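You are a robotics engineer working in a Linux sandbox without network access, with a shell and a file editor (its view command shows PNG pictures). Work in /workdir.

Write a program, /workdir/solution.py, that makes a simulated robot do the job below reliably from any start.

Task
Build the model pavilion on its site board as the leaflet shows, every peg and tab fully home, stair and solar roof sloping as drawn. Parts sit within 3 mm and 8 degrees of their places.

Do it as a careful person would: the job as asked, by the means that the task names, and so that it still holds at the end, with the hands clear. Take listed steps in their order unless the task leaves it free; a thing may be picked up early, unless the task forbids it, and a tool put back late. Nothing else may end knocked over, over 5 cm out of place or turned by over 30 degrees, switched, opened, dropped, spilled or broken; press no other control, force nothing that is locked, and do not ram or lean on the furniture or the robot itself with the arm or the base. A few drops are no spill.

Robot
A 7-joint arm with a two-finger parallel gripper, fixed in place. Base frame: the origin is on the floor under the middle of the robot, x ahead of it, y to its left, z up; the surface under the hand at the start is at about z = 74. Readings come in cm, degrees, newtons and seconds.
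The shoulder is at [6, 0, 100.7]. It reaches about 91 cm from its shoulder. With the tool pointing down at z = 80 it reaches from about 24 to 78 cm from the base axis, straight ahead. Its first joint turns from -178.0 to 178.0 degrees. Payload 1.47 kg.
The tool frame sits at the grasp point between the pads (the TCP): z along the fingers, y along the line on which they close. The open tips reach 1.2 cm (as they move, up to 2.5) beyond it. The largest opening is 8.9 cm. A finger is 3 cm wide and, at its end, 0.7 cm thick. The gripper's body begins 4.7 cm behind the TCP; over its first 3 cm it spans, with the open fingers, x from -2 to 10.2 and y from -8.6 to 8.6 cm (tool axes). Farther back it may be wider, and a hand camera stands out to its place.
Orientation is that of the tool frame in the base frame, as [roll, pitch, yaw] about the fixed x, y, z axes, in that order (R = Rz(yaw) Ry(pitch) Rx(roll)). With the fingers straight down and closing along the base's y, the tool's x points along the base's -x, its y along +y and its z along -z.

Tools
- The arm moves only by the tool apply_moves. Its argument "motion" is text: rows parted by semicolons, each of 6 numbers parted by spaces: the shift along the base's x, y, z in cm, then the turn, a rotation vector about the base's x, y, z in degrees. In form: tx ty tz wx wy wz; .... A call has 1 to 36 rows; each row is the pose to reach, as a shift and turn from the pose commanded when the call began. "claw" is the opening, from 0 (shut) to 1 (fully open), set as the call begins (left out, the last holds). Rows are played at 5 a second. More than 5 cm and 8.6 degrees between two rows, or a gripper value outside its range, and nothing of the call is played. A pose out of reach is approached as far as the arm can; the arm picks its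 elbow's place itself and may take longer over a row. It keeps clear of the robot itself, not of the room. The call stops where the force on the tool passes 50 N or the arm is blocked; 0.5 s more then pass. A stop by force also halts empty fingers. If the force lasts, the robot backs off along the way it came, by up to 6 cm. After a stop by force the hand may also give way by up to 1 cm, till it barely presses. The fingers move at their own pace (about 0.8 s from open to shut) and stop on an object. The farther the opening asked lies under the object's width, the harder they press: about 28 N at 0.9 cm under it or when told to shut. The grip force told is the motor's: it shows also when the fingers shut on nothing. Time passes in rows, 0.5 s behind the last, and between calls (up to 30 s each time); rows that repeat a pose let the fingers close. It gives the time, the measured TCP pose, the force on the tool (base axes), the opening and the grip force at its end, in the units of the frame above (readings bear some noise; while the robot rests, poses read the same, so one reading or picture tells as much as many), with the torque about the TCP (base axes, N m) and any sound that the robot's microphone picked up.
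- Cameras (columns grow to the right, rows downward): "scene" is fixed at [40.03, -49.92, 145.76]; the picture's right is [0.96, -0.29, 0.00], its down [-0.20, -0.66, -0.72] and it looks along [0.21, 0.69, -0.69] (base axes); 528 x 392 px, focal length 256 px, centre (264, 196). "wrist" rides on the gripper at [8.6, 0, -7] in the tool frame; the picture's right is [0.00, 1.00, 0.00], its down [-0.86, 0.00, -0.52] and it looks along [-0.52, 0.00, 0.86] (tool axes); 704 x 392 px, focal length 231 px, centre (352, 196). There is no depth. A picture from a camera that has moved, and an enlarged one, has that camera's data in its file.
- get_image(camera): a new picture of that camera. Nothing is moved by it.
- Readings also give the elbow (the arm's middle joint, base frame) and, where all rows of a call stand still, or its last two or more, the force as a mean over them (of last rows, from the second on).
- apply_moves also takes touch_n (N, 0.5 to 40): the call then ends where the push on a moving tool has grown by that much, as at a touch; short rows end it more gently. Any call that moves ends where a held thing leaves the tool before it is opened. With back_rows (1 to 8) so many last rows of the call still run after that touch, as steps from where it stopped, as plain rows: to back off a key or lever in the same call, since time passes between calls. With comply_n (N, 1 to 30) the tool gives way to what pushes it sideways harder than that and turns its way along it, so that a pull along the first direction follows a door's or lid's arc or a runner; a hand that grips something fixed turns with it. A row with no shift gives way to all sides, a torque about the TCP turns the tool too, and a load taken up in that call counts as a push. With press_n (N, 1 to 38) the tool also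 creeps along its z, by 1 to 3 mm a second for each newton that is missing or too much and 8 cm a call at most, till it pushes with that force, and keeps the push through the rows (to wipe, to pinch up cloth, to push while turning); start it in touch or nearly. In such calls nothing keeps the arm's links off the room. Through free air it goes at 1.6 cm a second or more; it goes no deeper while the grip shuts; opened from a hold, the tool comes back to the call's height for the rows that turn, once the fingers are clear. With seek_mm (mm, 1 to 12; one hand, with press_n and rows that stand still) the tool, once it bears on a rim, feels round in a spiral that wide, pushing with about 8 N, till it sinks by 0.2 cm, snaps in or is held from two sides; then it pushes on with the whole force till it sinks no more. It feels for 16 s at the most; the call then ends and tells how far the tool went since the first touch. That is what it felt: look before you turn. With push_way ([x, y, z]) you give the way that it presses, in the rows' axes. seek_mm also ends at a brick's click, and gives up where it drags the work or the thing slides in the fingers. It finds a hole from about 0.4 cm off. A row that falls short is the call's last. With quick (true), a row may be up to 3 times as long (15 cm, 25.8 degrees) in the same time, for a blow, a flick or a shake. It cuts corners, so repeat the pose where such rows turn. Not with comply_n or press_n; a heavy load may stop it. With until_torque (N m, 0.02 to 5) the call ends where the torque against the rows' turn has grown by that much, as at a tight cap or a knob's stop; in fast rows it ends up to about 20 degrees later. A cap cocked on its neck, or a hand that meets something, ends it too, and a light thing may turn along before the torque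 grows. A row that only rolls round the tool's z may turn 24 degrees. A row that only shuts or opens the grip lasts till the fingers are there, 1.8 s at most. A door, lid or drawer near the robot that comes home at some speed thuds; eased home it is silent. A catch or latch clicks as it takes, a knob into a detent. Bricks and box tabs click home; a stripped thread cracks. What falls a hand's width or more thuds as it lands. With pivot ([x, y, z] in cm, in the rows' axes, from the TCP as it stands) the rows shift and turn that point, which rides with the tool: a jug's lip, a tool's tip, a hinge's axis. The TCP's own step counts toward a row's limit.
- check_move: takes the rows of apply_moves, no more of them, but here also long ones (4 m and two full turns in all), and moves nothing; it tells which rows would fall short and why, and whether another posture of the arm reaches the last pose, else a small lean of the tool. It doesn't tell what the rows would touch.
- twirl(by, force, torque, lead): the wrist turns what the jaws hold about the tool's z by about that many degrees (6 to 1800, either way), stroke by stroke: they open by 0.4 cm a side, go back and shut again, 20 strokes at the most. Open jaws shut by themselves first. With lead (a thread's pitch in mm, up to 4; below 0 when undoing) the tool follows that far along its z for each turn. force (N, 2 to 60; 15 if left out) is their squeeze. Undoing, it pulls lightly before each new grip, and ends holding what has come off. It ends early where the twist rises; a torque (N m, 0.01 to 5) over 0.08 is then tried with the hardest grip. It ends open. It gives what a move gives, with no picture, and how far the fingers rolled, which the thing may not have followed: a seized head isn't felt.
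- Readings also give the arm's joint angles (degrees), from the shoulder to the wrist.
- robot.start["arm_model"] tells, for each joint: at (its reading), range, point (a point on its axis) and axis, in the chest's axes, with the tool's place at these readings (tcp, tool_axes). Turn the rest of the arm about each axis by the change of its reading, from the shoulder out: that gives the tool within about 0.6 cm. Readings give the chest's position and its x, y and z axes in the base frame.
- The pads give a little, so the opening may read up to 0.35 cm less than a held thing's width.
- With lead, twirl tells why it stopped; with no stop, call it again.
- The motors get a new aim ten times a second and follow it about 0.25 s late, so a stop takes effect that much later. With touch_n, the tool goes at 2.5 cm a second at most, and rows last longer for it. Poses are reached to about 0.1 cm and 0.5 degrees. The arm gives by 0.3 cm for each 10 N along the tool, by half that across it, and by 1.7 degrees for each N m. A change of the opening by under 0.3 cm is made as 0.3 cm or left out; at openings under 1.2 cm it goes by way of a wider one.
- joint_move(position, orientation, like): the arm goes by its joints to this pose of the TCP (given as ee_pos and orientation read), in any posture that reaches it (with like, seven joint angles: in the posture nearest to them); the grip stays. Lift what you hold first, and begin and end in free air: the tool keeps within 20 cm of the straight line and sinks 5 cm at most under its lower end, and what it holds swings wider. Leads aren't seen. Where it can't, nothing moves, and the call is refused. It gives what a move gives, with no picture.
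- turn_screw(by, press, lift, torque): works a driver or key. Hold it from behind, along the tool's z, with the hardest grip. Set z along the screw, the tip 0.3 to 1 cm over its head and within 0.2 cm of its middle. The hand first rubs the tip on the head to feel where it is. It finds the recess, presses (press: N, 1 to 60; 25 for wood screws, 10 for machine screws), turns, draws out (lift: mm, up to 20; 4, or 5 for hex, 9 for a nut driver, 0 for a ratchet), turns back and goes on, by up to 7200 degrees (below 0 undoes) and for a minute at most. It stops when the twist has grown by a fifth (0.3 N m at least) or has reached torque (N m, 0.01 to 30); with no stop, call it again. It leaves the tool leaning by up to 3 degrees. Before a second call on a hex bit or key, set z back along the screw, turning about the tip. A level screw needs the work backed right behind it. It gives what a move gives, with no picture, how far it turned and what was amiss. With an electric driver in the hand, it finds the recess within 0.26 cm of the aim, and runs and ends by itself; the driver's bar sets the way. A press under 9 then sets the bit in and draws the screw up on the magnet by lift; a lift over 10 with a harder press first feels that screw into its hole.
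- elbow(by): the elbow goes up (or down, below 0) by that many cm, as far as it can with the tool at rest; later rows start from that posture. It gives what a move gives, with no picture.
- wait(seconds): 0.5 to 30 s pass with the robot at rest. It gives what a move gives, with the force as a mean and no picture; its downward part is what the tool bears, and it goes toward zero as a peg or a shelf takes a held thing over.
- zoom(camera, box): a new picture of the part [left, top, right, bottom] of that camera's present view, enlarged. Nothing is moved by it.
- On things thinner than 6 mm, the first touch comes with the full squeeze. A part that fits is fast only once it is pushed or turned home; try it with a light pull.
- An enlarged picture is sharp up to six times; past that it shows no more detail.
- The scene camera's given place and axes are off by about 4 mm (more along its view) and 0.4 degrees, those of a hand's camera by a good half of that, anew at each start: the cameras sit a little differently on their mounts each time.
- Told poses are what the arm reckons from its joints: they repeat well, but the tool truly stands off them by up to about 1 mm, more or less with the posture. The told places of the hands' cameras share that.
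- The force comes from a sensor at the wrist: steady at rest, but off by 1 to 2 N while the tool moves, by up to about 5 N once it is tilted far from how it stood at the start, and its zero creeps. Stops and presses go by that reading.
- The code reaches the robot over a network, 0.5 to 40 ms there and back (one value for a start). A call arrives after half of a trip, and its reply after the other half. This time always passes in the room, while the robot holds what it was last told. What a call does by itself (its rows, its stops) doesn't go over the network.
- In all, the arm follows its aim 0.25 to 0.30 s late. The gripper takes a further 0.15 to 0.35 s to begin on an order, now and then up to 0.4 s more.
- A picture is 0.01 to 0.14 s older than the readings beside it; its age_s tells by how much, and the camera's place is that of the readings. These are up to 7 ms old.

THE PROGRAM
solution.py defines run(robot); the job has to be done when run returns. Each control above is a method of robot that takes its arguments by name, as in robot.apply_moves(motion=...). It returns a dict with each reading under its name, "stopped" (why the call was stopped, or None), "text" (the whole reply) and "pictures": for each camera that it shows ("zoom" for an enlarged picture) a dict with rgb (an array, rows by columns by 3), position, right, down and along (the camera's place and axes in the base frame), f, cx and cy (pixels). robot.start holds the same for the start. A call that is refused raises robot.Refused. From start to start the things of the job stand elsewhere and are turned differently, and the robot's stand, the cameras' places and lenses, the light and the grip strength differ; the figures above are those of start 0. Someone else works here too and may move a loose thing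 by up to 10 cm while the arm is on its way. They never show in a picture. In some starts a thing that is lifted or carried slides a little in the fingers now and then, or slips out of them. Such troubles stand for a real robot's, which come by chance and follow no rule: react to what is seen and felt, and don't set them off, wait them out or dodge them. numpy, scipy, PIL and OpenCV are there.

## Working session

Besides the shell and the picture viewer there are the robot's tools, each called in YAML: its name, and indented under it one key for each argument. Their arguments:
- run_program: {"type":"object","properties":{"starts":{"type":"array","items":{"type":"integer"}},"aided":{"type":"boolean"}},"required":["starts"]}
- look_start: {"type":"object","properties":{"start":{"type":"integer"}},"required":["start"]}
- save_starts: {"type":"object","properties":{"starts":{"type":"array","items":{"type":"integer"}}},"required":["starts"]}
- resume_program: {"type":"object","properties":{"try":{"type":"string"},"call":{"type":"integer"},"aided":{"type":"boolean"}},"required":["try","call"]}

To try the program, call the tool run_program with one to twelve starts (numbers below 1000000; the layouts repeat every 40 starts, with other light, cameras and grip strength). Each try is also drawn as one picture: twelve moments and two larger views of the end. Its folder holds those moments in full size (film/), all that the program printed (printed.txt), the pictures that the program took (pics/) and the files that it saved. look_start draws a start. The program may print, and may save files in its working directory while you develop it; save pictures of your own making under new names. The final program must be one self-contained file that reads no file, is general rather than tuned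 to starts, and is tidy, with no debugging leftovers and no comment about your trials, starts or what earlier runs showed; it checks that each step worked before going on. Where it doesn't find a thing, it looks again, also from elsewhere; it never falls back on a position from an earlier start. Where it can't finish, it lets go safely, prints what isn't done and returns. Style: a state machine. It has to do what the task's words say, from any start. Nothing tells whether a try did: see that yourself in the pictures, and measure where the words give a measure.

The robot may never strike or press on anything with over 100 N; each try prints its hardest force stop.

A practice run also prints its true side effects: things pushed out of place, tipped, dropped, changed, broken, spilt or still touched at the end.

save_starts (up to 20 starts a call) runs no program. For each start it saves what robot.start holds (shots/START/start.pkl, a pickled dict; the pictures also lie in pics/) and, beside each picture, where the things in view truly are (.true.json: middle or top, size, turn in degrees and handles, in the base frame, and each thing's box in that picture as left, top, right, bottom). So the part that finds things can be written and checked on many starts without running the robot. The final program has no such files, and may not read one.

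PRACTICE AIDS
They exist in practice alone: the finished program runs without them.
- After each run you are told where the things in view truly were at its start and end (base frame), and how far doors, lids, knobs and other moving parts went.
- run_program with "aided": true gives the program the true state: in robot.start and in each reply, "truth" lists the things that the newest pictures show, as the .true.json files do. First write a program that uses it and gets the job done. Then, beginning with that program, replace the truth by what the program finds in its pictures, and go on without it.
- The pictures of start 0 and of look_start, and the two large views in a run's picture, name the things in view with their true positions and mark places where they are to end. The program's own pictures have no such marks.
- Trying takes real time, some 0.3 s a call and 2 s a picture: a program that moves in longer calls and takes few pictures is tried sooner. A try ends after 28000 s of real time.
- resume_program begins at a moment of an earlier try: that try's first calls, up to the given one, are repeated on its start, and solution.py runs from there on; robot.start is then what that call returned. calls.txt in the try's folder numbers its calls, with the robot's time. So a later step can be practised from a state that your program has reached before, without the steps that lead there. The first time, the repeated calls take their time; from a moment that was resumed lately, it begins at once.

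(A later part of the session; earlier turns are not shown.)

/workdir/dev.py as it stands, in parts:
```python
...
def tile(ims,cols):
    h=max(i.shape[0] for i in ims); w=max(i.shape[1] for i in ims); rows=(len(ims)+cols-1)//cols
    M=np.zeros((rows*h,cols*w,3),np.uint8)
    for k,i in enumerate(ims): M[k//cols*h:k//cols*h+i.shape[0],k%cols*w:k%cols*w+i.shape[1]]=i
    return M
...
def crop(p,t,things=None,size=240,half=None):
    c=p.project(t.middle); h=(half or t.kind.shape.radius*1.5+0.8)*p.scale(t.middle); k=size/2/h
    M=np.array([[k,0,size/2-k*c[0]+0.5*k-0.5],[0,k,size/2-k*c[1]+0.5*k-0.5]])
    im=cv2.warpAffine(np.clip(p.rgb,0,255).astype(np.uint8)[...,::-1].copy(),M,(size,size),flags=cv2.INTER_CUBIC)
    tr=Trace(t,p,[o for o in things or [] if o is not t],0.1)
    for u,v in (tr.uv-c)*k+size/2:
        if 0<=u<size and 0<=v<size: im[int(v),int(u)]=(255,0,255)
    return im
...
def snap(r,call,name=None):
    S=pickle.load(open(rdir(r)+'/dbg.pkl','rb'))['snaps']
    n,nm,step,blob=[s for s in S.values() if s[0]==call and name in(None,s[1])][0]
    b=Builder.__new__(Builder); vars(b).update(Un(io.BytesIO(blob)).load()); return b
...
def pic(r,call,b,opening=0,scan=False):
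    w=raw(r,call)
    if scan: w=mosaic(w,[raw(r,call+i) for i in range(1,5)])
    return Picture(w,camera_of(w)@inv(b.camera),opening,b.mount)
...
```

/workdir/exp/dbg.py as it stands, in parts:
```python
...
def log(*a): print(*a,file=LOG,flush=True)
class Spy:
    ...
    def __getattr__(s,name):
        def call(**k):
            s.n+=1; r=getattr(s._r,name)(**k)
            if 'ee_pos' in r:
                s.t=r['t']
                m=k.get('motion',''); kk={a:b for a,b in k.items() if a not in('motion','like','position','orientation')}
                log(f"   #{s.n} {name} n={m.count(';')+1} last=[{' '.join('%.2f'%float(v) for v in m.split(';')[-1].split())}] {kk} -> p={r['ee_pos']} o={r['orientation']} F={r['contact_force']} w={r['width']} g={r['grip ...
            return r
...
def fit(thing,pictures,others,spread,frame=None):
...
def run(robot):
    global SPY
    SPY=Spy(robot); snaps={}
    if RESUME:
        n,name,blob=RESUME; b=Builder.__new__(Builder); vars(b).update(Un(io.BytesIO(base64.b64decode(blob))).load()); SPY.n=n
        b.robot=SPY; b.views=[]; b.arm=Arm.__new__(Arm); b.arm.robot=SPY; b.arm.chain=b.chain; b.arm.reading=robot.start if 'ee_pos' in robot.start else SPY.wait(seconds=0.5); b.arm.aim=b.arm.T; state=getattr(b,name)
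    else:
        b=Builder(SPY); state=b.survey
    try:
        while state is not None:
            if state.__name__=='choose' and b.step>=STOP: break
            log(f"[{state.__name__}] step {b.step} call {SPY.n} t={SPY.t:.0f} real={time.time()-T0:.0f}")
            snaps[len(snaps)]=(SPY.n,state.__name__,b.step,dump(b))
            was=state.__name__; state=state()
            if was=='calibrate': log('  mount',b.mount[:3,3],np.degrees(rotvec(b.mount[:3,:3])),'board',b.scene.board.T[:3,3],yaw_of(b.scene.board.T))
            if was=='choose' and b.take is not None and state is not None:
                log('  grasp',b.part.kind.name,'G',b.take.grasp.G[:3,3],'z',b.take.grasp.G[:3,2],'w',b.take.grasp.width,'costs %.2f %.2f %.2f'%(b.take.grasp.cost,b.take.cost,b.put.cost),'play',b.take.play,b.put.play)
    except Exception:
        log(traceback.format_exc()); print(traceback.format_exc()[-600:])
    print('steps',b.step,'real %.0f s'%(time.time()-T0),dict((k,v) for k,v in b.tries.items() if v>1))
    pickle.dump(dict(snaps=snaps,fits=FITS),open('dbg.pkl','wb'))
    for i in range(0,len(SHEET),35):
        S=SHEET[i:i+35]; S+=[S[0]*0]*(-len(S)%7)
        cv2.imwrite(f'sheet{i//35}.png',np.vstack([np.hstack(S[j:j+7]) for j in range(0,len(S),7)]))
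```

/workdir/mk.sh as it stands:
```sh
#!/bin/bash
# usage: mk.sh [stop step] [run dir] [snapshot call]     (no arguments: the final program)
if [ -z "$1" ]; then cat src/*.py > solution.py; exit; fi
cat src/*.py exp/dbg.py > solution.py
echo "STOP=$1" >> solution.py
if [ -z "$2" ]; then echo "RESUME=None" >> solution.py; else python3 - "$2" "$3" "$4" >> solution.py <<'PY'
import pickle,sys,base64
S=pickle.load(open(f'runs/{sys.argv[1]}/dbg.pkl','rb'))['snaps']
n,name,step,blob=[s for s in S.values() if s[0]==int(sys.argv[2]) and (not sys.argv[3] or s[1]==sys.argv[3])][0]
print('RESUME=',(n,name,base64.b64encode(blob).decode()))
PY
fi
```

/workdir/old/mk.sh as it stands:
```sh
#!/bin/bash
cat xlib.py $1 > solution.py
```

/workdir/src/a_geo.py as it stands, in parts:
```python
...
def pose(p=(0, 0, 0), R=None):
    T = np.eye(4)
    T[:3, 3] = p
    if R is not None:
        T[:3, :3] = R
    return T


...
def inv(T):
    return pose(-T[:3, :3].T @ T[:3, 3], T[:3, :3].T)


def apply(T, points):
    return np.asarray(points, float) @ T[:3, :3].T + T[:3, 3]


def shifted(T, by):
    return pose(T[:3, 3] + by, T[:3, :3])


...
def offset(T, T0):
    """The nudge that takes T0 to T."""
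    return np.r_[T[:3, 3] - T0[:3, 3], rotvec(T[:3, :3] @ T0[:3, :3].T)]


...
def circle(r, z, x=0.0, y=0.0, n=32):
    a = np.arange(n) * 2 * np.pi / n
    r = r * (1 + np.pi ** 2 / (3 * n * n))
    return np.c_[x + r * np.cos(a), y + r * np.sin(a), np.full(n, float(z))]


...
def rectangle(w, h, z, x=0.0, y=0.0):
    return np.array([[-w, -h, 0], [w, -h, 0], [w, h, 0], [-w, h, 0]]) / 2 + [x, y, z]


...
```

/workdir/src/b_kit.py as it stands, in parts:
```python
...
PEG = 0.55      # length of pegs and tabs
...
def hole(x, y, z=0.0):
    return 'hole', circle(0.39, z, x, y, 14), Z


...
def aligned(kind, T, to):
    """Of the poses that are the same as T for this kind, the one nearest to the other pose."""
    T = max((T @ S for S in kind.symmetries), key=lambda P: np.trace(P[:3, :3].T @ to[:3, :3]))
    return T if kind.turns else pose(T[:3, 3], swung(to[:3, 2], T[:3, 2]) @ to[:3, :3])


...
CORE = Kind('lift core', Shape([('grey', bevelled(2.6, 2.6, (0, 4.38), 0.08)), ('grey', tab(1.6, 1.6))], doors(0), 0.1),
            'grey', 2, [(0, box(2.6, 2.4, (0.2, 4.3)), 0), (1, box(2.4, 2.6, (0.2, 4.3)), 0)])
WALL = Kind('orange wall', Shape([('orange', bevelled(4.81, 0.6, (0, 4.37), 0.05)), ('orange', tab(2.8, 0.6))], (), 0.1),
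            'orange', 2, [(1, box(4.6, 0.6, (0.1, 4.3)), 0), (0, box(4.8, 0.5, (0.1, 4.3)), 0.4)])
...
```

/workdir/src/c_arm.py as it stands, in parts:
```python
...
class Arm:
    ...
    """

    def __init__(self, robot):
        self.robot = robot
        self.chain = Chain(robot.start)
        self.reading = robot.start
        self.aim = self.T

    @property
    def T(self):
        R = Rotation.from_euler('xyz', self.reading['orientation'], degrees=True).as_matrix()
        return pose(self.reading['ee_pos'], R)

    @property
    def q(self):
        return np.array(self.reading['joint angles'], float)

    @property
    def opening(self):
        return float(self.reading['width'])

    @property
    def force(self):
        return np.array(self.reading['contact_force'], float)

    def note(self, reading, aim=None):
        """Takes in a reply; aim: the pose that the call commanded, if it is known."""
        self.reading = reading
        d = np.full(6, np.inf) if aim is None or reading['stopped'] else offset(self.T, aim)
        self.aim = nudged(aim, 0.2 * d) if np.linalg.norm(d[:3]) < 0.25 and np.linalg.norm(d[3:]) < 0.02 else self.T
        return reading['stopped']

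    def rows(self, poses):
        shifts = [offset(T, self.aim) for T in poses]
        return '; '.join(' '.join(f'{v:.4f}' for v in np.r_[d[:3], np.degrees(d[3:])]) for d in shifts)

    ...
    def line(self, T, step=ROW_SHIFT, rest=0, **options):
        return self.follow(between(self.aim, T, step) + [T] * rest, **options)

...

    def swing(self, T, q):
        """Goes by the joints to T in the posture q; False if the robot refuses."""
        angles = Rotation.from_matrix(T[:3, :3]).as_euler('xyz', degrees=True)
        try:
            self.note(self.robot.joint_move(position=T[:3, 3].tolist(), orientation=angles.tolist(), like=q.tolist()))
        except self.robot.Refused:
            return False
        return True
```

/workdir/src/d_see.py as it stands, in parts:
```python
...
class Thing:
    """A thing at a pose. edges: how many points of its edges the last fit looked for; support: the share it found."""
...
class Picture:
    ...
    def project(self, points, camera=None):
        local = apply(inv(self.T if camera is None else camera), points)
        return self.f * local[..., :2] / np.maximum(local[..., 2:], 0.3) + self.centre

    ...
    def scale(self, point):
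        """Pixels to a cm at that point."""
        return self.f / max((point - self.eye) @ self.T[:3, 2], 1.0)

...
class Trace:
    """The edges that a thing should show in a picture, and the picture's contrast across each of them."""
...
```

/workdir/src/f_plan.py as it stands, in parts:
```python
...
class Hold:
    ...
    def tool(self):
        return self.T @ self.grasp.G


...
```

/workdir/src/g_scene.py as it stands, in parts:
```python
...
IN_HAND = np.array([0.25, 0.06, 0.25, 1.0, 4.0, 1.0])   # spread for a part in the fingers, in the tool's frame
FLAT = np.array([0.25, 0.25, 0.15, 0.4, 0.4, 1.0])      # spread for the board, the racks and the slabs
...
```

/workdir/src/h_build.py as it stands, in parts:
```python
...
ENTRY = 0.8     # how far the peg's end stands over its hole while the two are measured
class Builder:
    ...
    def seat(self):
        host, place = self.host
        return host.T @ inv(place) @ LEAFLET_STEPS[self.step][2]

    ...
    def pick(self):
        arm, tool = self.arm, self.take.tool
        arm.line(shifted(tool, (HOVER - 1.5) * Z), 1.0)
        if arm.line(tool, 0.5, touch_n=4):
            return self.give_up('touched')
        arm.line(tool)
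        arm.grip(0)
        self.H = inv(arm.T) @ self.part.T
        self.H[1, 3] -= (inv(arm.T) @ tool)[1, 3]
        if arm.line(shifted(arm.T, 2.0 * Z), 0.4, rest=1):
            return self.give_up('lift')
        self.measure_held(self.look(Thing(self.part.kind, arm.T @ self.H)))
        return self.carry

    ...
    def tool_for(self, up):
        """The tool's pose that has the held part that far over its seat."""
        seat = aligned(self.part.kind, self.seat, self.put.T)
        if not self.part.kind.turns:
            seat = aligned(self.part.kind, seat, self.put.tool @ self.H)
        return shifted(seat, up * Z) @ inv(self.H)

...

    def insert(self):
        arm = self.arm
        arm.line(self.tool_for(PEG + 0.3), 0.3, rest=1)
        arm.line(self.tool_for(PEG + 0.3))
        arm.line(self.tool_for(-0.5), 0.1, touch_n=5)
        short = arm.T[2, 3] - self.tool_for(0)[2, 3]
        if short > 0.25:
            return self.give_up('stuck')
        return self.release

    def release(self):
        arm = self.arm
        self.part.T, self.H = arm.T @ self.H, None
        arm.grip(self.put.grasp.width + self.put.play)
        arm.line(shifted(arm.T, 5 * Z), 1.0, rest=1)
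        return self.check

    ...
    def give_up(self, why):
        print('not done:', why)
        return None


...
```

```bash
cd /workdir && cut -c1-420 runs/014_start1/log.txt | grep -v '^   #'
```

```text
[insert] step 0 call 102 t=0 real=0
  == 0 -0.36 hover [-0.36  0.04  0.7 ] end [-0.37  0.04  0.47] [0.34 0.23 0.36] [0.2 0.3 0.1] True
  == 0 -0.30 hover [-0.3  -0.    0.71] end [-0.31 -0.    0.49] [-0.27  0.06 -0.15] [ 0.1 -0.2  0.1] True
  == 0 -0.24 hover [-0.19 -0.03  0.72] end [-0.26  0.01  0.46] [-0.28 -0.04 -0.15] [-0.1  0.   0.1] True
  == 0 -0.18 hover [-0.16 -0.    0.77] end [-0.15  0.01 -0.08] [ 0.43  0.12 -0.14] [ 0.1 -0.3  0.5] True
  == 0 -0.12 hover [-0.14 -0.02  0.76] end [-0.12  0.03 -0.06] [-0.28 -0.04  0.35] [ 0.3  0.3 -0.1] True
  == 0 -0.06 hover [-0.06 -0.03  0.73] end [-0.04 -0.01  0.43] [ 0.33  0.13 -0.14] [-0.2  0.1 -0.4] True
  == 0 0.00 hover [-0.03 -0.03  0.78] end [ 0.03 -0.05  0.44] [-0.28 -0.14 -0.15] [0.  0.2 0.3] True
  == 0 0.06 hover [0.02 0.06 0.77] end [0.02 0.06 0.45] [-0.06  0.35  0.35] [-0.4  0.1  0.1] True
  == 0 0.12 hover [0.17 0.01 0.77] end [ 0.19 -0.05  0.46] [ 0.11 -0.36 -0.15] [-0.2 -0.1  0.3] True
  == 0 0.18 hover [0.11 0.1  0.72] end [0.11 0.08 0.48] [-0.06  0.25 -0.15] [-0.1  0.2 -0.5] True
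  == 0 0.24 hover [ 0.29 -0.05  0.72] end [ 0.29 -0.06  0.44] [ 0.11 -0.36 -0.15] [0.1 0.1 0.1] True
  == 1 -0.36 hover [-0.17 -0.31  0.75] end [-0.14 -0.3   0.45] [-0.06  0.25  0.35] [ 0.2 -0.1  0.1] True
  == 1 -0.30 hover [-0.12 -0.29  0.73] end [-0.07 -0.29  0.44] [-0.06  0.25 -0.15] [ 0.1 -0.2  0. ] True
  == 1 -0.24 hover [-0.1  -0.3   0.77] end [-0.09 -0.3   0.45] [ 0.11 -0.36 -0.15] [-0.1  0.5 -0.1] True
  == 1 -0.18 hover [-0.12 -0.17  0.78] end [-0.08 -0.16  0.44] [-0.06  0.25  0.35] [0.1 0.1 0.1] True
  == 1 -0.12 hover [-0.19 -0.11  0.76] end [-0.16 -0.1   0.43] [ 0.11 -0.26 -0.15] [ 0.1  0.  -0.1] True
  == 1 -0.06 hover [-0.04 -0.08  0.8 ] end [-0.04 -0.06  0.43] [-0.27  0.16 -0.05] [ 0.1  0.2 -0.7] True
  == 1 0.00 hover [-0.13 -0.    0.77] end [-0.13 -0.02 -0.08] [ 0.12 -0.16 -0.05] [-0.3  0.   0.9] True
  == 1 0.06 hover [-0.09  0.09  0.7 ] end [-0.07  0.08  0.42] [ 0.12 -0.16 -0.05] [ 0.2 -0.2 -0.6] True
  == 1 0.12 hover [-0.16  0.07  0.73] end [-0.11  0.09  0.38] [-0.05  0.55 -0.05] [ 0.3 -0.3  0.1] True
  == 1 0.18 hover [-0.14  0.15  0.72] end [-0.08  0.15  0.44] [ 0.12 -0.16 -0.05] [0.1 0.2 0.3] True
  == 1 0.24 hover [-0.05  0.24  0.73] end [-0.1   0.28  0.45] [ 0.12 -0.16 -0.05] [ 0.8  0.  -0.3] True
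  fit[measure_held] #171 lift core: d=[ 0.02  0.01 -0.11] r=[-0.25  0.15  0.07] sup=0.99 n=125 at [36.12  4.13 77.82] tilt 0.7
  fit[insert] #171 site board: d=[ 0.02 -0.   -0.01] r=[ 0.06 -0.01  0.02] sup=0.95 n=713 at [36.15  3.89 75.77] tilt 0.1
```

```bash
cd /workdir && cat > tmp/t6.py <<'EOF'
exec(open('dev.py').read())
b=snap('010',102,'insert')
A=pic('010',102,b,2.6); B=pic('014',171,b,2.6); A0=pic('010',98,b,2.6)
ims=[]
for p in (A0,A,B):
    t=Thing(CORE,p.tool@b.H); fr=p.tool@pose((0,0,1.7))
    for sp in (IN_HAND,IN_HAND*3):
        r=fit(t,[p],[],sp,fr); d=offset(inv(p.tool)@r.T,b.H); print(d[:3],np.degrees(d[3:]),r.support,p.f)
    ims.append(crop(p,t,None,620,3.2))
cv2.imwrite('tmp/a.png',tile(ims,3))
print(b.H, b.mount, b.camera)
EOF
python3 tmp/t6.py
```

```text
Traceback (most recent call last):
  File "/workdir/tmp/t6.py", line 3, in <module>
    A=pic('010',102,b,2.6); B=pic('014',171,b,2.6); A0=pic('010',98,b,2.6)
  File "<string>", line 55, in pic
  File "<string>", line 52, in raw
ValueError: 102 is not in list
```

View /workdir/tmp/a.png

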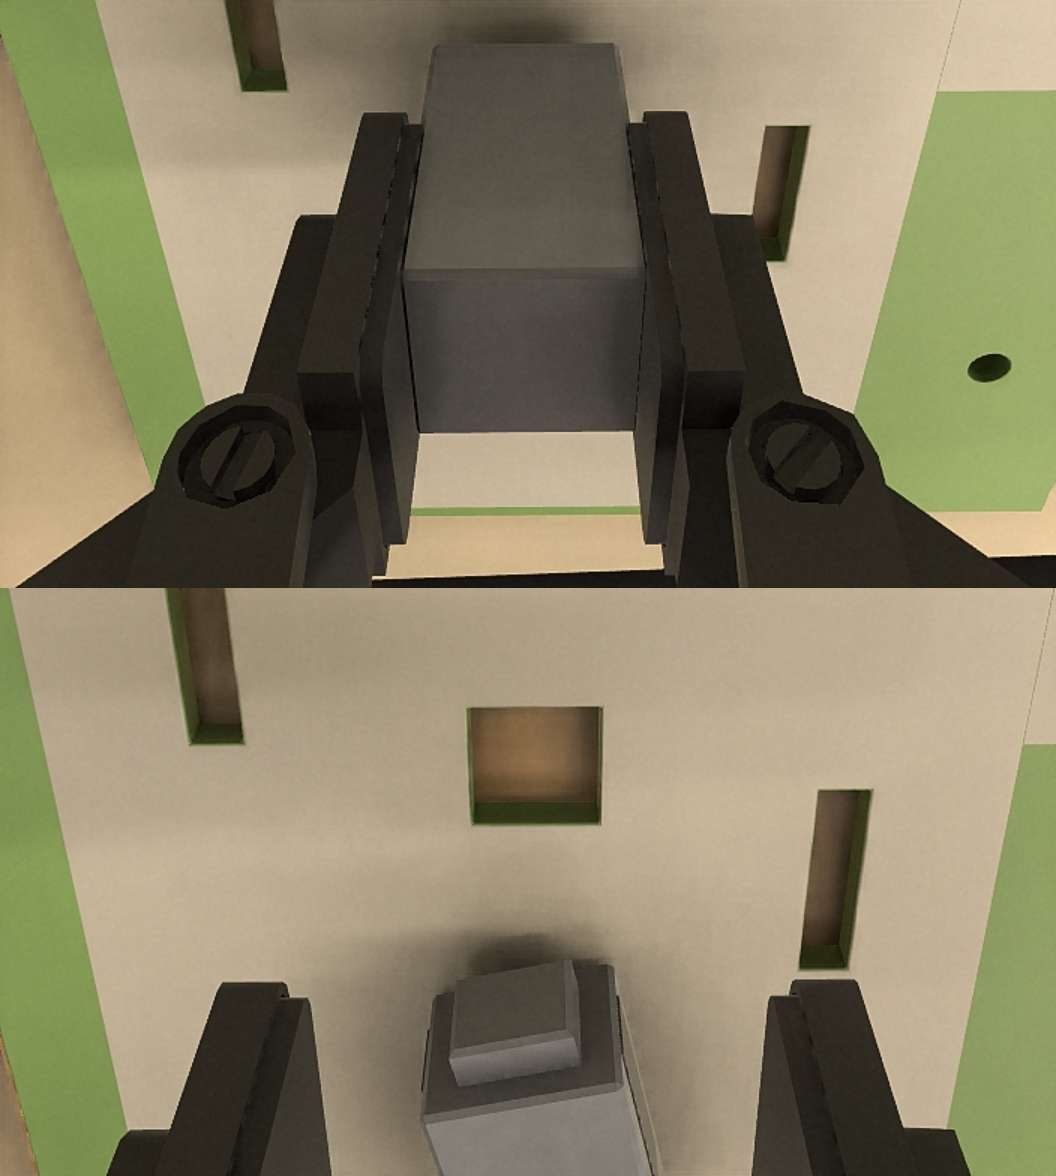

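```bash
cd /workdir && sed -i 's/s.n+=1; r=getattr(s._r,name)(\*\*k)/r=getattr(s._r,name)(**k); s.n+=1/' exp/dbg.py && sed -i "s/pic('010',102/pic('010',101/; s/pic('010',98/pic('010',97/" tmp/t6.py && python3 tmp/t6.py
```

```text
[ 0.006  0.011 -0.011] [ 0.    -0.158 -0.021] 0.9842149363590321 690.2
[ 0.009  0.01  -0.021] [ 0.045 -0.397 -0.004] 0.9841894684218943 690.2
[ 0.001  0.011 -0.007] [-0.033 -0.185  0.02 ] 0.9981110541780276 641.3
[-0.004 -0.016  0.018] [1.042 0.451 1.077] 0.9980601400933842 641.3
[ 0.03   0.021 -0.117] [-0.211  0.007  0.039] 0.999711161728466 729.2
[ 0.036  0.025 -0.143] [-0.27  -0.631 -0.048] 0.9996988373534426 729.2
[[ 1.    -0.     0.007 -0.062]
 [-0.    -1.     0.009 -0.017]
 [ 0.007 -0.009 -1.     4.393]
 [ 0.     0.     0.     1.   ]] [[ 1.    -0.004 -0.002  0.161]
 [ 0.004  1.     0.001 -0.021]
 [ 0.002 -0.001  1.     0.087]
 [ 0.     0.     0.     1.   ]] [[ 0.    -0.856 -0.517  8.52 ]
 [ 1.     0.001 -0.001  0.013]
 [ 0.001 -0.517  0.856 -7.05 ]
 [ 0.     0.     0.     1.   ]]
```

View /workdir/tmp/a.png

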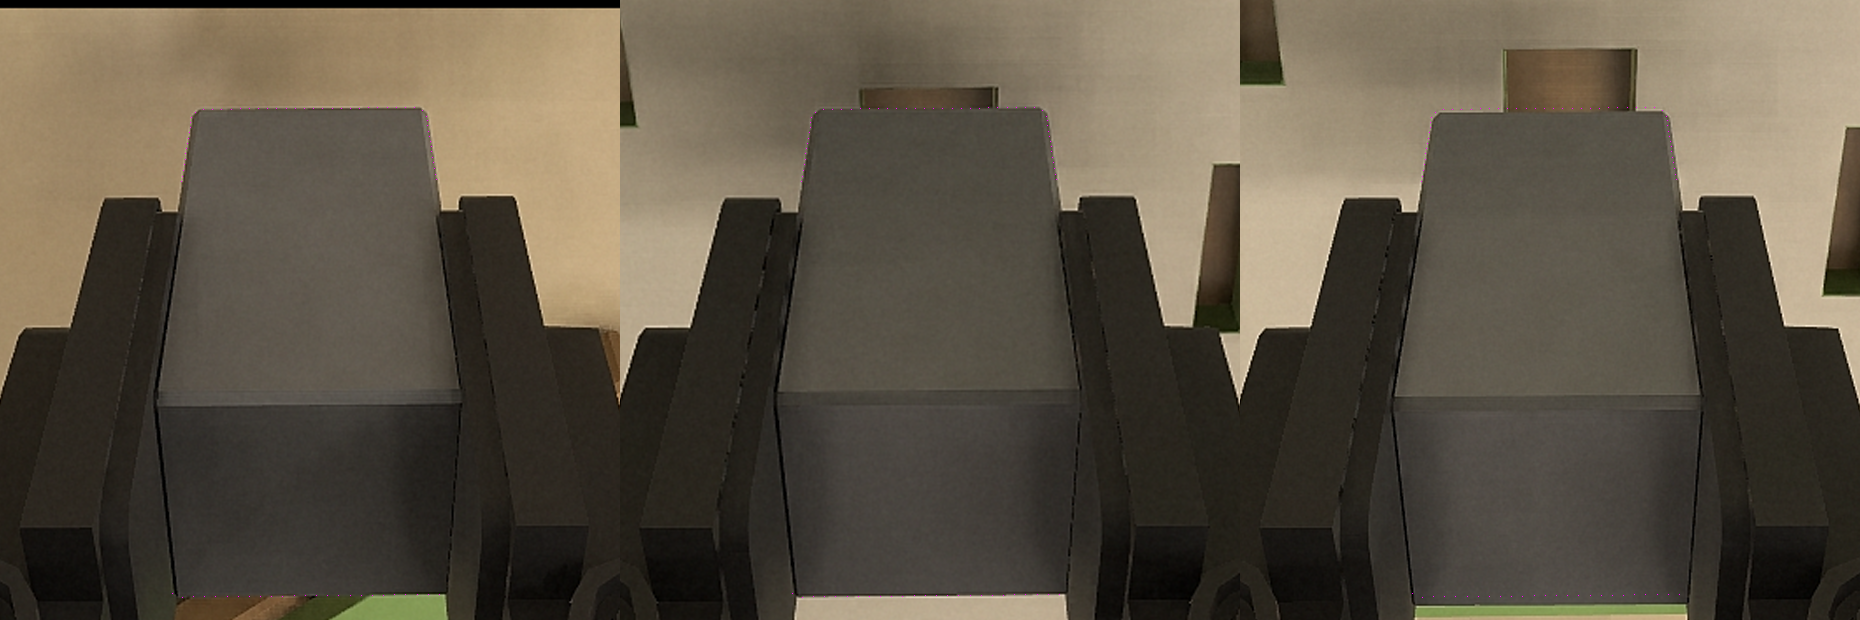

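```bash
cd /workdir && cat > tmp/t6.py <<'EOF'
exec(open('dev.py').read())
b=snap('010',102,'insert')
ims=[]
for r,c in (('010',101),('014',171),('011',119)):
    p=pic(r,c,b,2.6); w=pic(r,c-1,b,2.6)
    t=Thing(CORE,p.tool@b.H)
    bd=fit(b.scene.board,[w,p],[t],FLAT); print(offset(bd.T,b.scene.board.T))
    im=np.clip(p.rgb,0,255).astype(np.uint8)[...,::-1].copy()
    c0=p.project(bd.T[:3,3]); k=4; M=np.array([[k,0,310-k*c0[0]+0.5*k-0.5],[0,k,310-k*c0[1]+0.5*k-0.5]])
    im=cv2.warpAffine(im,M,(620,620),flags=cv2.INTER_CUBIC)
    for th in (bd,t)[:2 if c!=119 else 1]:
      for u,v in (Trace(th,p,[],0.1).uv-c0)*k+310: cv2.circle(im,(int(u),int(v)),1,(255,0,255),-1)
    for u,v in (p.project(apply(bd.T,rectangle(1.69,1.69,0)))-c0)*k+310: cv2.circle(im,(int(u),int(v)),2,(0,0,255),-1)
    print(p.scale(bd.T[:3,3])*k)
    ims.append(im)
cv2.imwrite('tmp/a.png',tile(ims,3))
EOF
python3 tmp/t6.py
```

```text
[ 0.  0. -0. -0.  0.  0.]
166.43666405832067
[ 0.023 -0.002 -0.009  0.001  0.     0.   ]
184.90521093290823
[-0.     0.008 -0.019  0.001  0.     0.   ]
208.8633756566166
```

View /workdir/tmp/a.png

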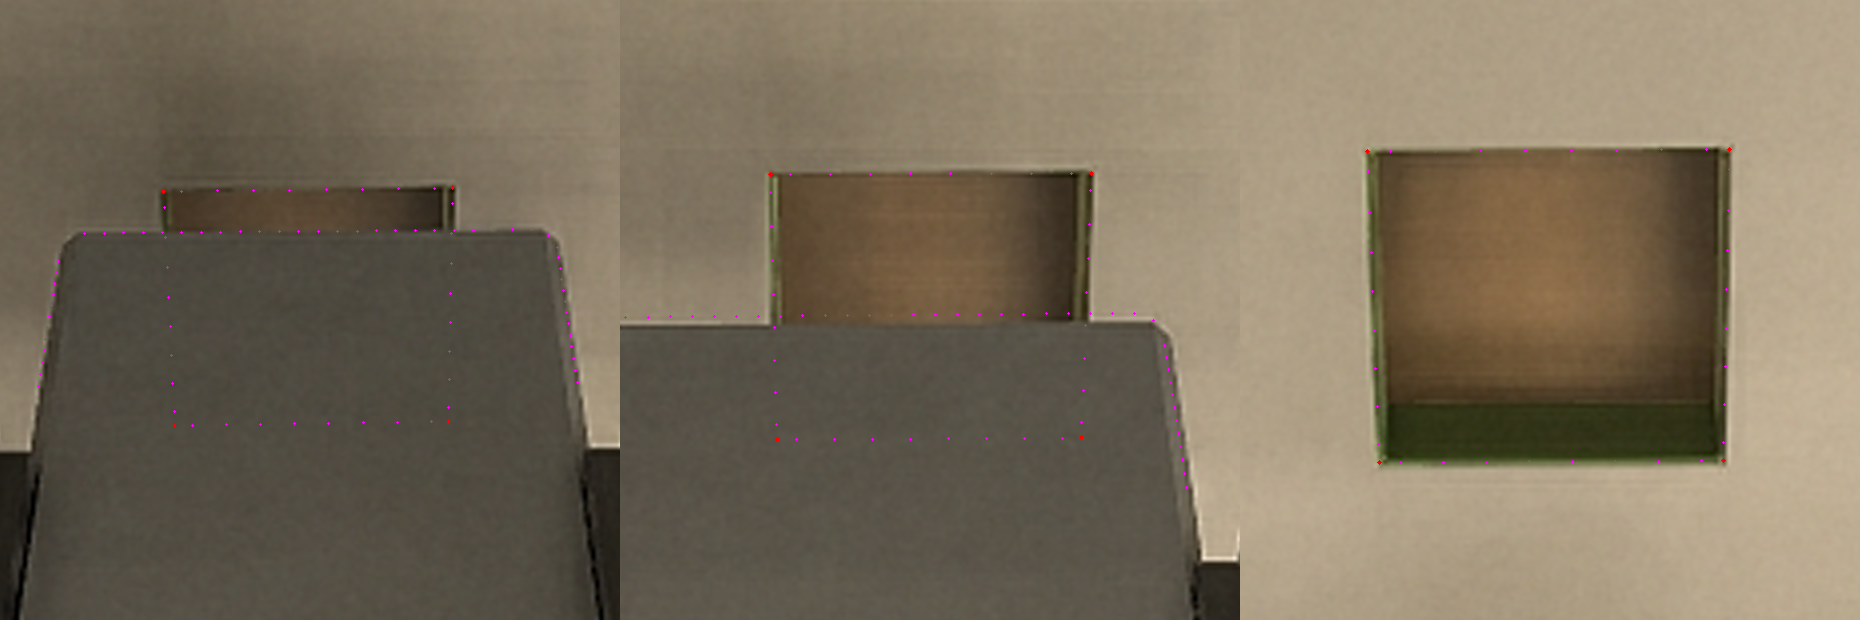

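```bash
cd /workdir && python3 - <<'EOF'
s=open('src/c_arm.py').read()
s=s.replace('''    def swing(self''','''    def seek(self, width, force):
        """Presses down and feels round in a spiral for a hole."""
        self.note(self.robot.apply_moves(motion=self.rows([self.aim] * 2), press_n=force, seek_mm=10 * width, push_way=[0, 0, -1]))

    def swing(self''')
open('src/c_arm.py','w').write(s)
s=open('src/h_build.py').read()
a=s.index('    def insert(self):'); b=s.index('    def release(self):')
s=s[:a]+'''    @property
    def short(self):
        """How far the held part stands over its seat."""
        return (self.arm.T @ self.H)[2, 3] - self.seat[2, 3]

    def insert(self):
        arm = self.arm
        arm.line(self.tool_for(PEG + 0.25), 0.3)
        arm.line(self.tool_for(-0.5), 0.1, touch_n=3)
        if self.short > 0.2:
            arm.seek(0.3, 10)
        if self.short > 0.2:
            self.tries['insert', self.step] += 1
            arm.line(shifted(arm.aim, ENTRY * Z), 0.3, rest=1)
            return self.align if self.tries['insert', self.step] < 4 else self.give_up('stuck')
        return self.release

'''+s[b:]
s=s.replace("arm.line(shifted(arm.T, 5 * Z), 1.0, rest=1)","arm.line(shifted(arm.aim, 5 * Z), 1.0, rest=1)").replace("arm.line(shifted(arm.T, 2.0 * Z), 0.4, rest=1)","arm.line(shifted(arm.aim, 2.0 * Z), 0.4, rest=1)")
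open('src/h_build.py','w').write(s)
s=open('exp/dbg.py').read()
s=s.replace("            if was=='calibrate'","""            if was=='insert' and b.H is not None:
                P=b.arm.T@b.H; d=offset(P,aligned(b.part.kind,b.seat,P)); log('  == seated',b.part.kind.name,d[:3],np.degrees(d[3:]),'in tool',b.arm.T[:3,:3].T@d[:3],'->',state and state.__name__)
            if was=='calibrate'""")
open('exp/dbg.py','w').write(s)
EOF
./mk.sh 19 010_start1 102 insert
```

```text
(no output)
```

resume_program:
  try: "010_start1"
  call: 102

```text
start 1: the program ran to its end; ended at 242 s after 82 calls; force stops 0; side effects: pv wall1 is still touched; picture: runs/015_start1/film.png
truly, at the start (base frame, cm): model site board middle [38.5, 2.3, 74.9], turned -3.0 degrees; grey lift core middle [57.6, -8.0, 76.5], turned -46.0 degrees; white column middle [27.5, 36.0, 77.2], turned -90.0 degrees; white column middle [27.5, 31.0, 77.2], turned -90.0 degrees; white column middle [27.5, 26.0, 77.2], turned -90.0 degrees; white column middle [27.5, 21.0, 77.2], turned -90.0 degrees; orange wall middle [33.0, 35.0, 76.9], turned -90.0 degrees; yellow end wall middle [33.3, -21.5, 77.2], turned -91.0 degrees; teal window screen middle [27.5, -25.0, 76.9], turned -91.0 degrees; round tree middle [32.8, 51.6, 76.8], turned -72.0 degrees; orange wall middle [33.0, 27.8, 76.9], turned -90.0 degrees; yellow end wall middle [33.2, -26.0, 77.2], turned -91.0 degrees; teal window screen middle [23.5, -24.9, 76.9], turned -91.0 degrees; round tree middle [33.3, 44.9, 76.8], turned -82.0 degrees; pointed tree middle [48.7, 20.4, 77.5], turned -106.0 degrees; red stair middle [45.7, -38.8, 76.8], turned -160.0 degrees
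truly, at the end (base frame, cm): model site board middle [36.3, 1.0, 74.9], turned -5.0 degrees; grey lift core middle [33.9, 2.7, 77.7], turned -5.0 degrees; white column middle [27.5, 36.0, 77.2], turned -90.0 degrees; white column middle [27.5, 31.0, 77.2], turned -90.0 degrees; white column middle [27.5, 26.0, 77.2], turned -90.0 degrees; white column middle [27.5, 21.0, 77.2], turned -90.0 degrees; orange wall middle [36.1, 6.6, 77.7], turned 175.0 degrees; yellow end wall middle [33.3, -21.5, 77.2], turned -91.0 degrees; teal window screen middle [27.5, -25.0, 76.9], turned -91.0 degrees; round tree middle [32.8, 51.6, 76.8], turned -72.0 degrees; orange wall middle [31.6, -1.1, 78.7], turned 175.0 degrees; teal window screen middle [23.5, -24.9, 76.9], turned -91.0 degrees; round tree middle [33.3, 44.9, 76.8], turned -82.0 degrees; pointed tree middle [48.7, 20.4, 77.5], turned -106.0 degrees; white upper floor middle [56.2, 32.7, 76.5], turned 41.0 degrees; grey roof middle [52.8, -23.0, 74.9], turned -53.0 degrees
not done: stuck
steps 2 real 147 s {('insert', 2): 4}
```

```bash
cd /workdir && cut -c1-200 runs/015_start1/log.txt | grep -v '^   #' | grep -v '^\[\(approach\|pick\|carry\|align\|release\|check\|insert\)'
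```

```text
  == seated lift core [-0.3  -0.04 -0.08] [ 0.64  0.31 -0.14] in tool [-0.3   0.06  0.08] -> release
  fit[check] #109 lift core: d=[-0.13  0.    0.02] r=[ 0.1  -0.16 -0.08] sup=0.98 n=275 at [36.    3.89 75.8 ] tilt 0.2
[choose] step 1 call 109 t=114 real=10
  grasp orange wall G [1.   0.   4.29] z [ 0.  0. -1.] w 0.6 costs 0.81 0.05 0.01 play 1.3 1.3
  fit[approach] #113 orange wall: d=[ 0.   -0.02 -0.01] r=[-0.41 -0.45  0.32] sup=0.94 n=279 at [33.14 35.02 75.01] tilt 0.6
  fit[measure_held] #120 orange wall: d=[-0.09 -0.   -0.01] r=[ 0.3   0.59 -0.2 ] sup=0.95 n=62 at [33.22 35.06 77.02] tilt 0.4
  fit[measure_held] #124 orange wall: d=[-0.01 -0.01  0.01] r=[-0.4   0.09  0.35] sup=0.96 n=52 at [38.24  7.75 77.08] tilt 0.7
  fit[align] #124 site board: d=[-0.16 -0.03 -0.01] r=[ 0.03 -0.02  0.13] sup=0.95 n=636 at [35.97  3.86 75.77] tilt 0.1
  == seated orange wall [-0.13  0.02  0.01] [ 0.07 -0.46 -0.19] in tool [-0.14 -0.01 -0.  ] -> release
  fit[check] #131 orange wall: d=[-0.06 -0.05  0.01] r=[-0.8   0.29  0.55] sup=0.98 n=282 at [37.91  7.72 75.79] tilt 0.8
[choose] step 2 call 131 t=147 real=39
  grasp orange wall G [1.   0.   4.29] z [ 0.  0. -1.] w 0.6 costs 0.81 0.07 0.44 play 1.3 1.3
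  fit[approach] #135 orange wall: d=[ 0.02 -0.01  0.01] r=[-0.5  -0.16 -0.28] sup=0.92 n=267 at [33.14 27.83 75.02] tilt 0.5
  fit[measure_held] #142 orange wall: d=[ 0.2   0.02 -0.19] r=[0.11 2.55 0.12] sup=0.86 n=198 at [33.26 28.23 77.28] tilt 2.1
  fit[measure_held] #146 orange wall: d=[-0.14 -0.01  0.12] r=[-0.03 -7.29  0.16] sup=0.93 n=180 at [33.65 -0.   76.84] tilt 6.9
  fit[align] #146 site board: d=[-0.03  0.02  0.01] r=[ 0.11 -0.04  0.03] sup=0.94 n=532 at [35.94  3.88 75.78] tilt 0.2
  fit[measure_held] #149 orange wall: d=[ 0.06 -0.    0.04] r=[ 0.51 -3.85  0.21] sup=0.92 n=174 at [33.95  0.09 76.97] tilt 3.9
  fit[align] #149 site board: d=[ 0.02  0.01 -0.  ] r=[0.05 0.   0.  ] sup=0.92 n=567 at [35.97  3.89 75.78] tilt 0.2
  fit[measure_held] #152 orange wall: d=[ 0. -0.  0.] r=[-0.16  0.12 -0.06] sup=0.94 n=172 at [34.04 -0.02 77.12] tilt 0.2
  fit[align] #152 site board: d=[-0.02 -0.01  0.  ] r=[-0.    0.01 -0.01] sup=0.92 n=592 at [35.95  3.87 75.79] tilt 0.2
  == seated orange wall [-1.25 -0.26  0.64] [ 0.16 -0.09 -1.19] in tool [-1.12  0.35 -0.82] -> align
  fit[measure_held] #158 orange wall: d=[ 0.02  0.01 -0.05] r=[-0.14 -0.62 -0.11] sup=0.92 n=174 at [32.82 -0.3  76.42] tilt 0.4
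  fit[align] #158 site board: d=[-0.93 -0.35  0.  ] r=[ 0.   -0.   -0.84] sup=0.88 n=620 at [35.02  3.52 75.79] tilt 0.2
  == seated orange wall [-0.66 -0.05  1.09] [ 1.01  1.88 -0.44] in tool [-0.51  0.08 -1.17] -> align
  fit[measure_held] #164 orange wall: d=[ 0.01  0.01 -0.04] r=[ 0.31 -0.21 -0.21] sup=0.89 n=174 at [32.43 -0.39 76.88] tilt 2.4
  fit[align] #164 site board: d=[-0.37 -0.08 -0.02] r=[-0.    0.02 -0.23] sup=0.91 n=598 at [34.66  3.44 75.77] tilt 0.2
  fit[measure_held] #167 orange wall: d=[-0.   -0.   -0.13] r=[-0.19  2.61  0.11] sup=0.95 n=180 at [32.73 -0.41 77.23] tilt 2.4
  fit[align] #167 site board: d=[-0.01  0.01  0.04] r=[-0.02 -0.04  0.01] sup=0.92 n=591 at [34.64  3.45 75.81] tilt 0.2
  fit[measure_held] #170 orange wall: d=[-0.04  0.04  0.16] r=[ 0.19 -1.75 -0.7 ] sup=0.95 n=201 at [32.54 -0.43 76.96] tilt 1.7
  fit[align] #170 site board: d=[ 0.01 -0.01 -0.02] r=[-0.01  0.02 -0.02] sup=0.90 n=589 at [34.65  3.44 75.79] tilt 0.2
  == seated orange wall [-0.49 -0.09  1.25] [-0.52 -0.86  0.2 ] in tool [-0.27  0.14 -1.31] -> align
  fit[measure_held] #177 orange wall: d=[-0.03  0.01 -0.11] r=[-0.5   2.1  -0.23] sup=0.91 n=197 at [32.25 -0.54 77.16] tilt 3.2
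  fit[align] #177 site board: d=[-0.3  -0.08  0.01] r=[ 0.02  0.01 -0.46] sup=0.91 n=610 at [34.35  3.36 75.81] tilt 0.2
  fit[measure_held] #180 orange wall: d=[-0.03 -0.01  0.11] r=[ 0.   -0.89  0.09] sup=0.93 n=186 at [32.4  -0.52 77.  ] tilt 0.4
  fit[align] #180 site board: d=[ 0.01 -0.   -0.03] r=[-0.01  0.   -0.01] sup=0.92 n=583 at [34.36  3.36 75.78] tilt 0.2
  == seated orange wall [-0.62 -0.67  1.01] [0.61 1.23 0.25] in tool [-0.46  0.7  -1.07] -> None
```

```bash
cd /workdir && cut -c1-250 runs/015_start1/log.txt | sed -n '/step 2 call 131/,/#158/p'
```

```text
[choose] step 2 call 131 t=147 real=39
  grasp orange wall G [1.   0.   4.29] z [ 0.  0. -1.] w 0.6 costs 0.81 0.07 0.44 play 1.3 1.3
[approach] step 2 call 131 t=147 real=41
   #132 apply_moves n=23 last=[-5.82 19.16 0.74 -0.03 -0.40 92.72] {'claw': 0.21396396396396394} -> p=[33.07, 26.83, 85.84] o=[-180.0, 0.2, 89.7] F=[0.2, -0.1, -0.4] w=1.88 g=0.0 q3=9.3 q7=-46.1 
   #133 apply_moves n=2 last=[0.01 0.00 -0.01 0.05 0.01 0.04] {} -> p=[33.08, 26.8, 85.84] o=[-180.0, 0.2, 89.6] F=[0.3, -0.3, -0.5] w=1.88 g=0.1 q3=9.3 q7=-46.1 
  fit[approach] #135 orange wall: d=[ 0.02 -0.01  0.01] r=[-0.5  -0.16 -0.28] sup=0.92 n=267 at [33.14 27.83 75.02] tilt 0.5
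[pick] step 2 call 135 t=154 real=45
   #136 apply_moves n=2 last=[0.01 0.04 -1.49 -0.45 -0.15 -0.21] {} -> p=[33.12, 26.85, 84.33] o=[-179.9, 0.2, 89.6] F=[-0.2, -0.4, 0.0] w=1.88 g=0.1 q3=9.4 q7=-45.7 
   #137 apply_moves n=11 last=[0.00 0.00 -5.00 -0.05 -0.05 0.01] {'touch_n': 4} -> p=[33.16, 26.89, 79.29] o=[179.7, 0.5, 89.6] F=[0.2, -0.1, -0.7] w=1.88 g=0.0 q3=9.6 q7=-43.0 
   #138 apply_moves n=1 last=[-0.01 -0.00 0.01 0.01 0.03 0.01] {} -> p=[33.16, 26.89, 79.32] o=[179.7, 0.5, 89.6] F=[0.1, 0.0, -0.7] w=1.88 g=0.0 q3=9.6 q7=-43.0 
   #139 apply_moves n=1 last=[0.00 0.00 0.00 0.00 0.00 0.00] {'claw': 0.0} -> p=[33.14, 26.89, 79.31] o=[179.8, 0.5, 89.6] F=[-0.5, 0.2, -0.6] w=0.6 g=27.5 q3=9.6 q7=-43.1 
   #140 apply_moves n=6 last=[0.00 0.00 2.00 0.00 0.00 0.00] {} -> p=[33.17, 26.9, 81.31] o=[179.7, 0.5, 89.6] F=[0.1, -0.1, -0.2] w=0.6 g=26.9 q3=9.8 q7=-43.9 
  fit[measure_held] #142 orange wall: d=[ 0.2   0.02 -0.19] r=[0.11 2.55 0.12] sup=0.86 n=198 at [33.26 28.23 77.28] tilt 2.1
[carry] step 2 call 142 t=162 real=51
   #143 apply_moves n=18 last=[-0.28 -26.85 4.91 -1.56 1.68 -92.35] {} -> p=[32.79, 0.01, 86.26] o=[179.5, 2.4, -2.5] F=[0.3, 0.0, -0.4] w=0.6 g=27.2 q3=-3.1 q7=4.7 
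   #144 apply_moves n=12 last=[0.01 0.00 -5.01 0.07 0.02 -0.05] {'touch_n': 5} -> p=[32.85, 0.02, 81.2] o=[-180.0, 2.3, -2.6] F=[0.3, 0.3, -0.3] w=0.6 g=27.3 q3=-3.8 q7=4.0 
[align] step 2 call 144 t=170 real=56
  fit[measure_held] #146 orange wall: d=[-0.14 -0.01  0.12] r=[-0.03 -7.29  0.16] sup=0.93 n=180 at [33.65 -0.   76.84] tilt 6.9
  fit[align] #146 site board: d=[-0.03  0.02  0.01] r=[ 0.11 -0.04  0.03] sup=0.94 n=532 at [35.94  3.88 75.78] tilt 0.2
   #147 apply_moves n=2 last=[-0.11 0.00 0.14 -0.23 -7.28 0.17] {} -> p=[32.73, 0.07, 81.32] o=[-179.8, -4.7, -2.6] F=[0.3, 0.0, -0.1] w=0.6 g=27.5 q3=-3.4 q7=4.8 
  fit[measure_held] #149 orange wall: d=[ 0.06 -0.    0.04] r=[ 0.51 -3.85  0.21] sup=0.92 n=174 at [33.95  0.09 76.97] tilt 3.9
  fit[align] #149 site board: d=[ 0.02  0.01 -0.  ] r=[0.05 0.   0.  ] sup=0.92 n=567 at [35.97  3.89 75.78] tilt 0.2
   #150 apply_moves n=2 last=[-0.15 0.01 0.02 -0.69 -3.84 0.18] {} -> p=[32.55, 0.07, 81.37] o=[179.4, -8.5, -2.5] F=[0.7, 0.3, -0.5] w=0.6 g=26.7 q3=-1.9 q7=6.3 
  fit[measure_held] #152 orange wall: d=[ 0. -0.  0.] r=[-0.16  0.12 -0.06] sup=0.94 n=172 at [34.04 -0.02 77.12] tilt 0.2
  fit[align] #152 site board: d=[-0.02 -0.01  0.  ] r=[-0.    0.01 -0.01] sup=0.92 n=592 at [35.95  3.87 75.79] tilt 0.2
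[insert] step 2 call 152 t=172 real=61
   #153 apply_moves n=2 last=[-0.01 -0.02 -0.54 0.18 0.09 -0.01] {} -> p=[32.62, 0.05, 80.83] o=[179.4, -8.5, -2.5] F=[0.1, -0.2, -0.7] w=0.6 g=27.2 q3=-1.9 q7=6.3 
   #154 apply_moves n=14 last=[-0.01 -0.00 -1.30 0.05 -0.01 0.03] {'touch_n': 3} -> p=[32.59, 0.06, 80.54] o=[179.4, -8.5, -2.5] F=[0.4, 0.2, -0.3] w=0.6 g=27.1 q3=-1.8 q7=6.4 STOP stopped in row 6: the force on the tool changed by as much as was ask
   #155 apply_moves n=2 last=[0.00 0.00 0.00 0.00 0.00 0.00] {'press_n': 10, 'seek_mm': 3.0, 'push_way': [0, 0, -1]} -> p=[31.9, -0.44, 80.4] o=[179.3, -9.5, -3.6] F=[5.7, -7.3, 7.4] w=0.6 g=27.3 q3=-1.5 q7=6.9 
   #156 apply_moves n=4 last=[0.00 0.00 0.80 0.00 0.00 0.00] {} -> p=[31.32, -0.21, 80.66] o=[179.8, -8.6, -3.6] F=[1.8, -0.1, 0.3] w=0.6 g=27.0 q3=-2.1 q7=6.4 
  == seated orange wall [-1.25 -0.26  0.64] [ 0.16 -0.09 -1.19] in tool [-1.12  0.35 -0.82] -> align
[align] step 2 call 156 t=189 real=81
  fit[measure_held] #158 orange wall: d=[ 0.02  0.01 -0.05] r=[-0.14 -0.62 -0.11] sup=0.92 n=174 at [32.82 -0.3  76.42] tilt 0.4
```

View /workdir/runs/015_start1/sheet0.png

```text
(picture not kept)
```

```bash
cd /workdir && cat > tmp/t6.py <<'EOF'
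exec(open('dev.py').read())
b=snap('015',135,'pick')
H0=inv(b.take.tool)@b.take.T
ims=[]
for r,c in (('015',142),('015',146),('015',152),('015',158),('015',180)):
    p=pic(r,c,b,0.6)
    t=Thing(WALL,p.tool@H0)
    im=crop(p,t,None,760,3.4); im=(255*(im/255)**0.6).astype(np.uint8)
    ims.append(im[:,200:560])
cv2.imwrite('tmp/a.png',tile(ims,5))
EOF
python3 tmp/t6.py
```

```text
(no output)
```

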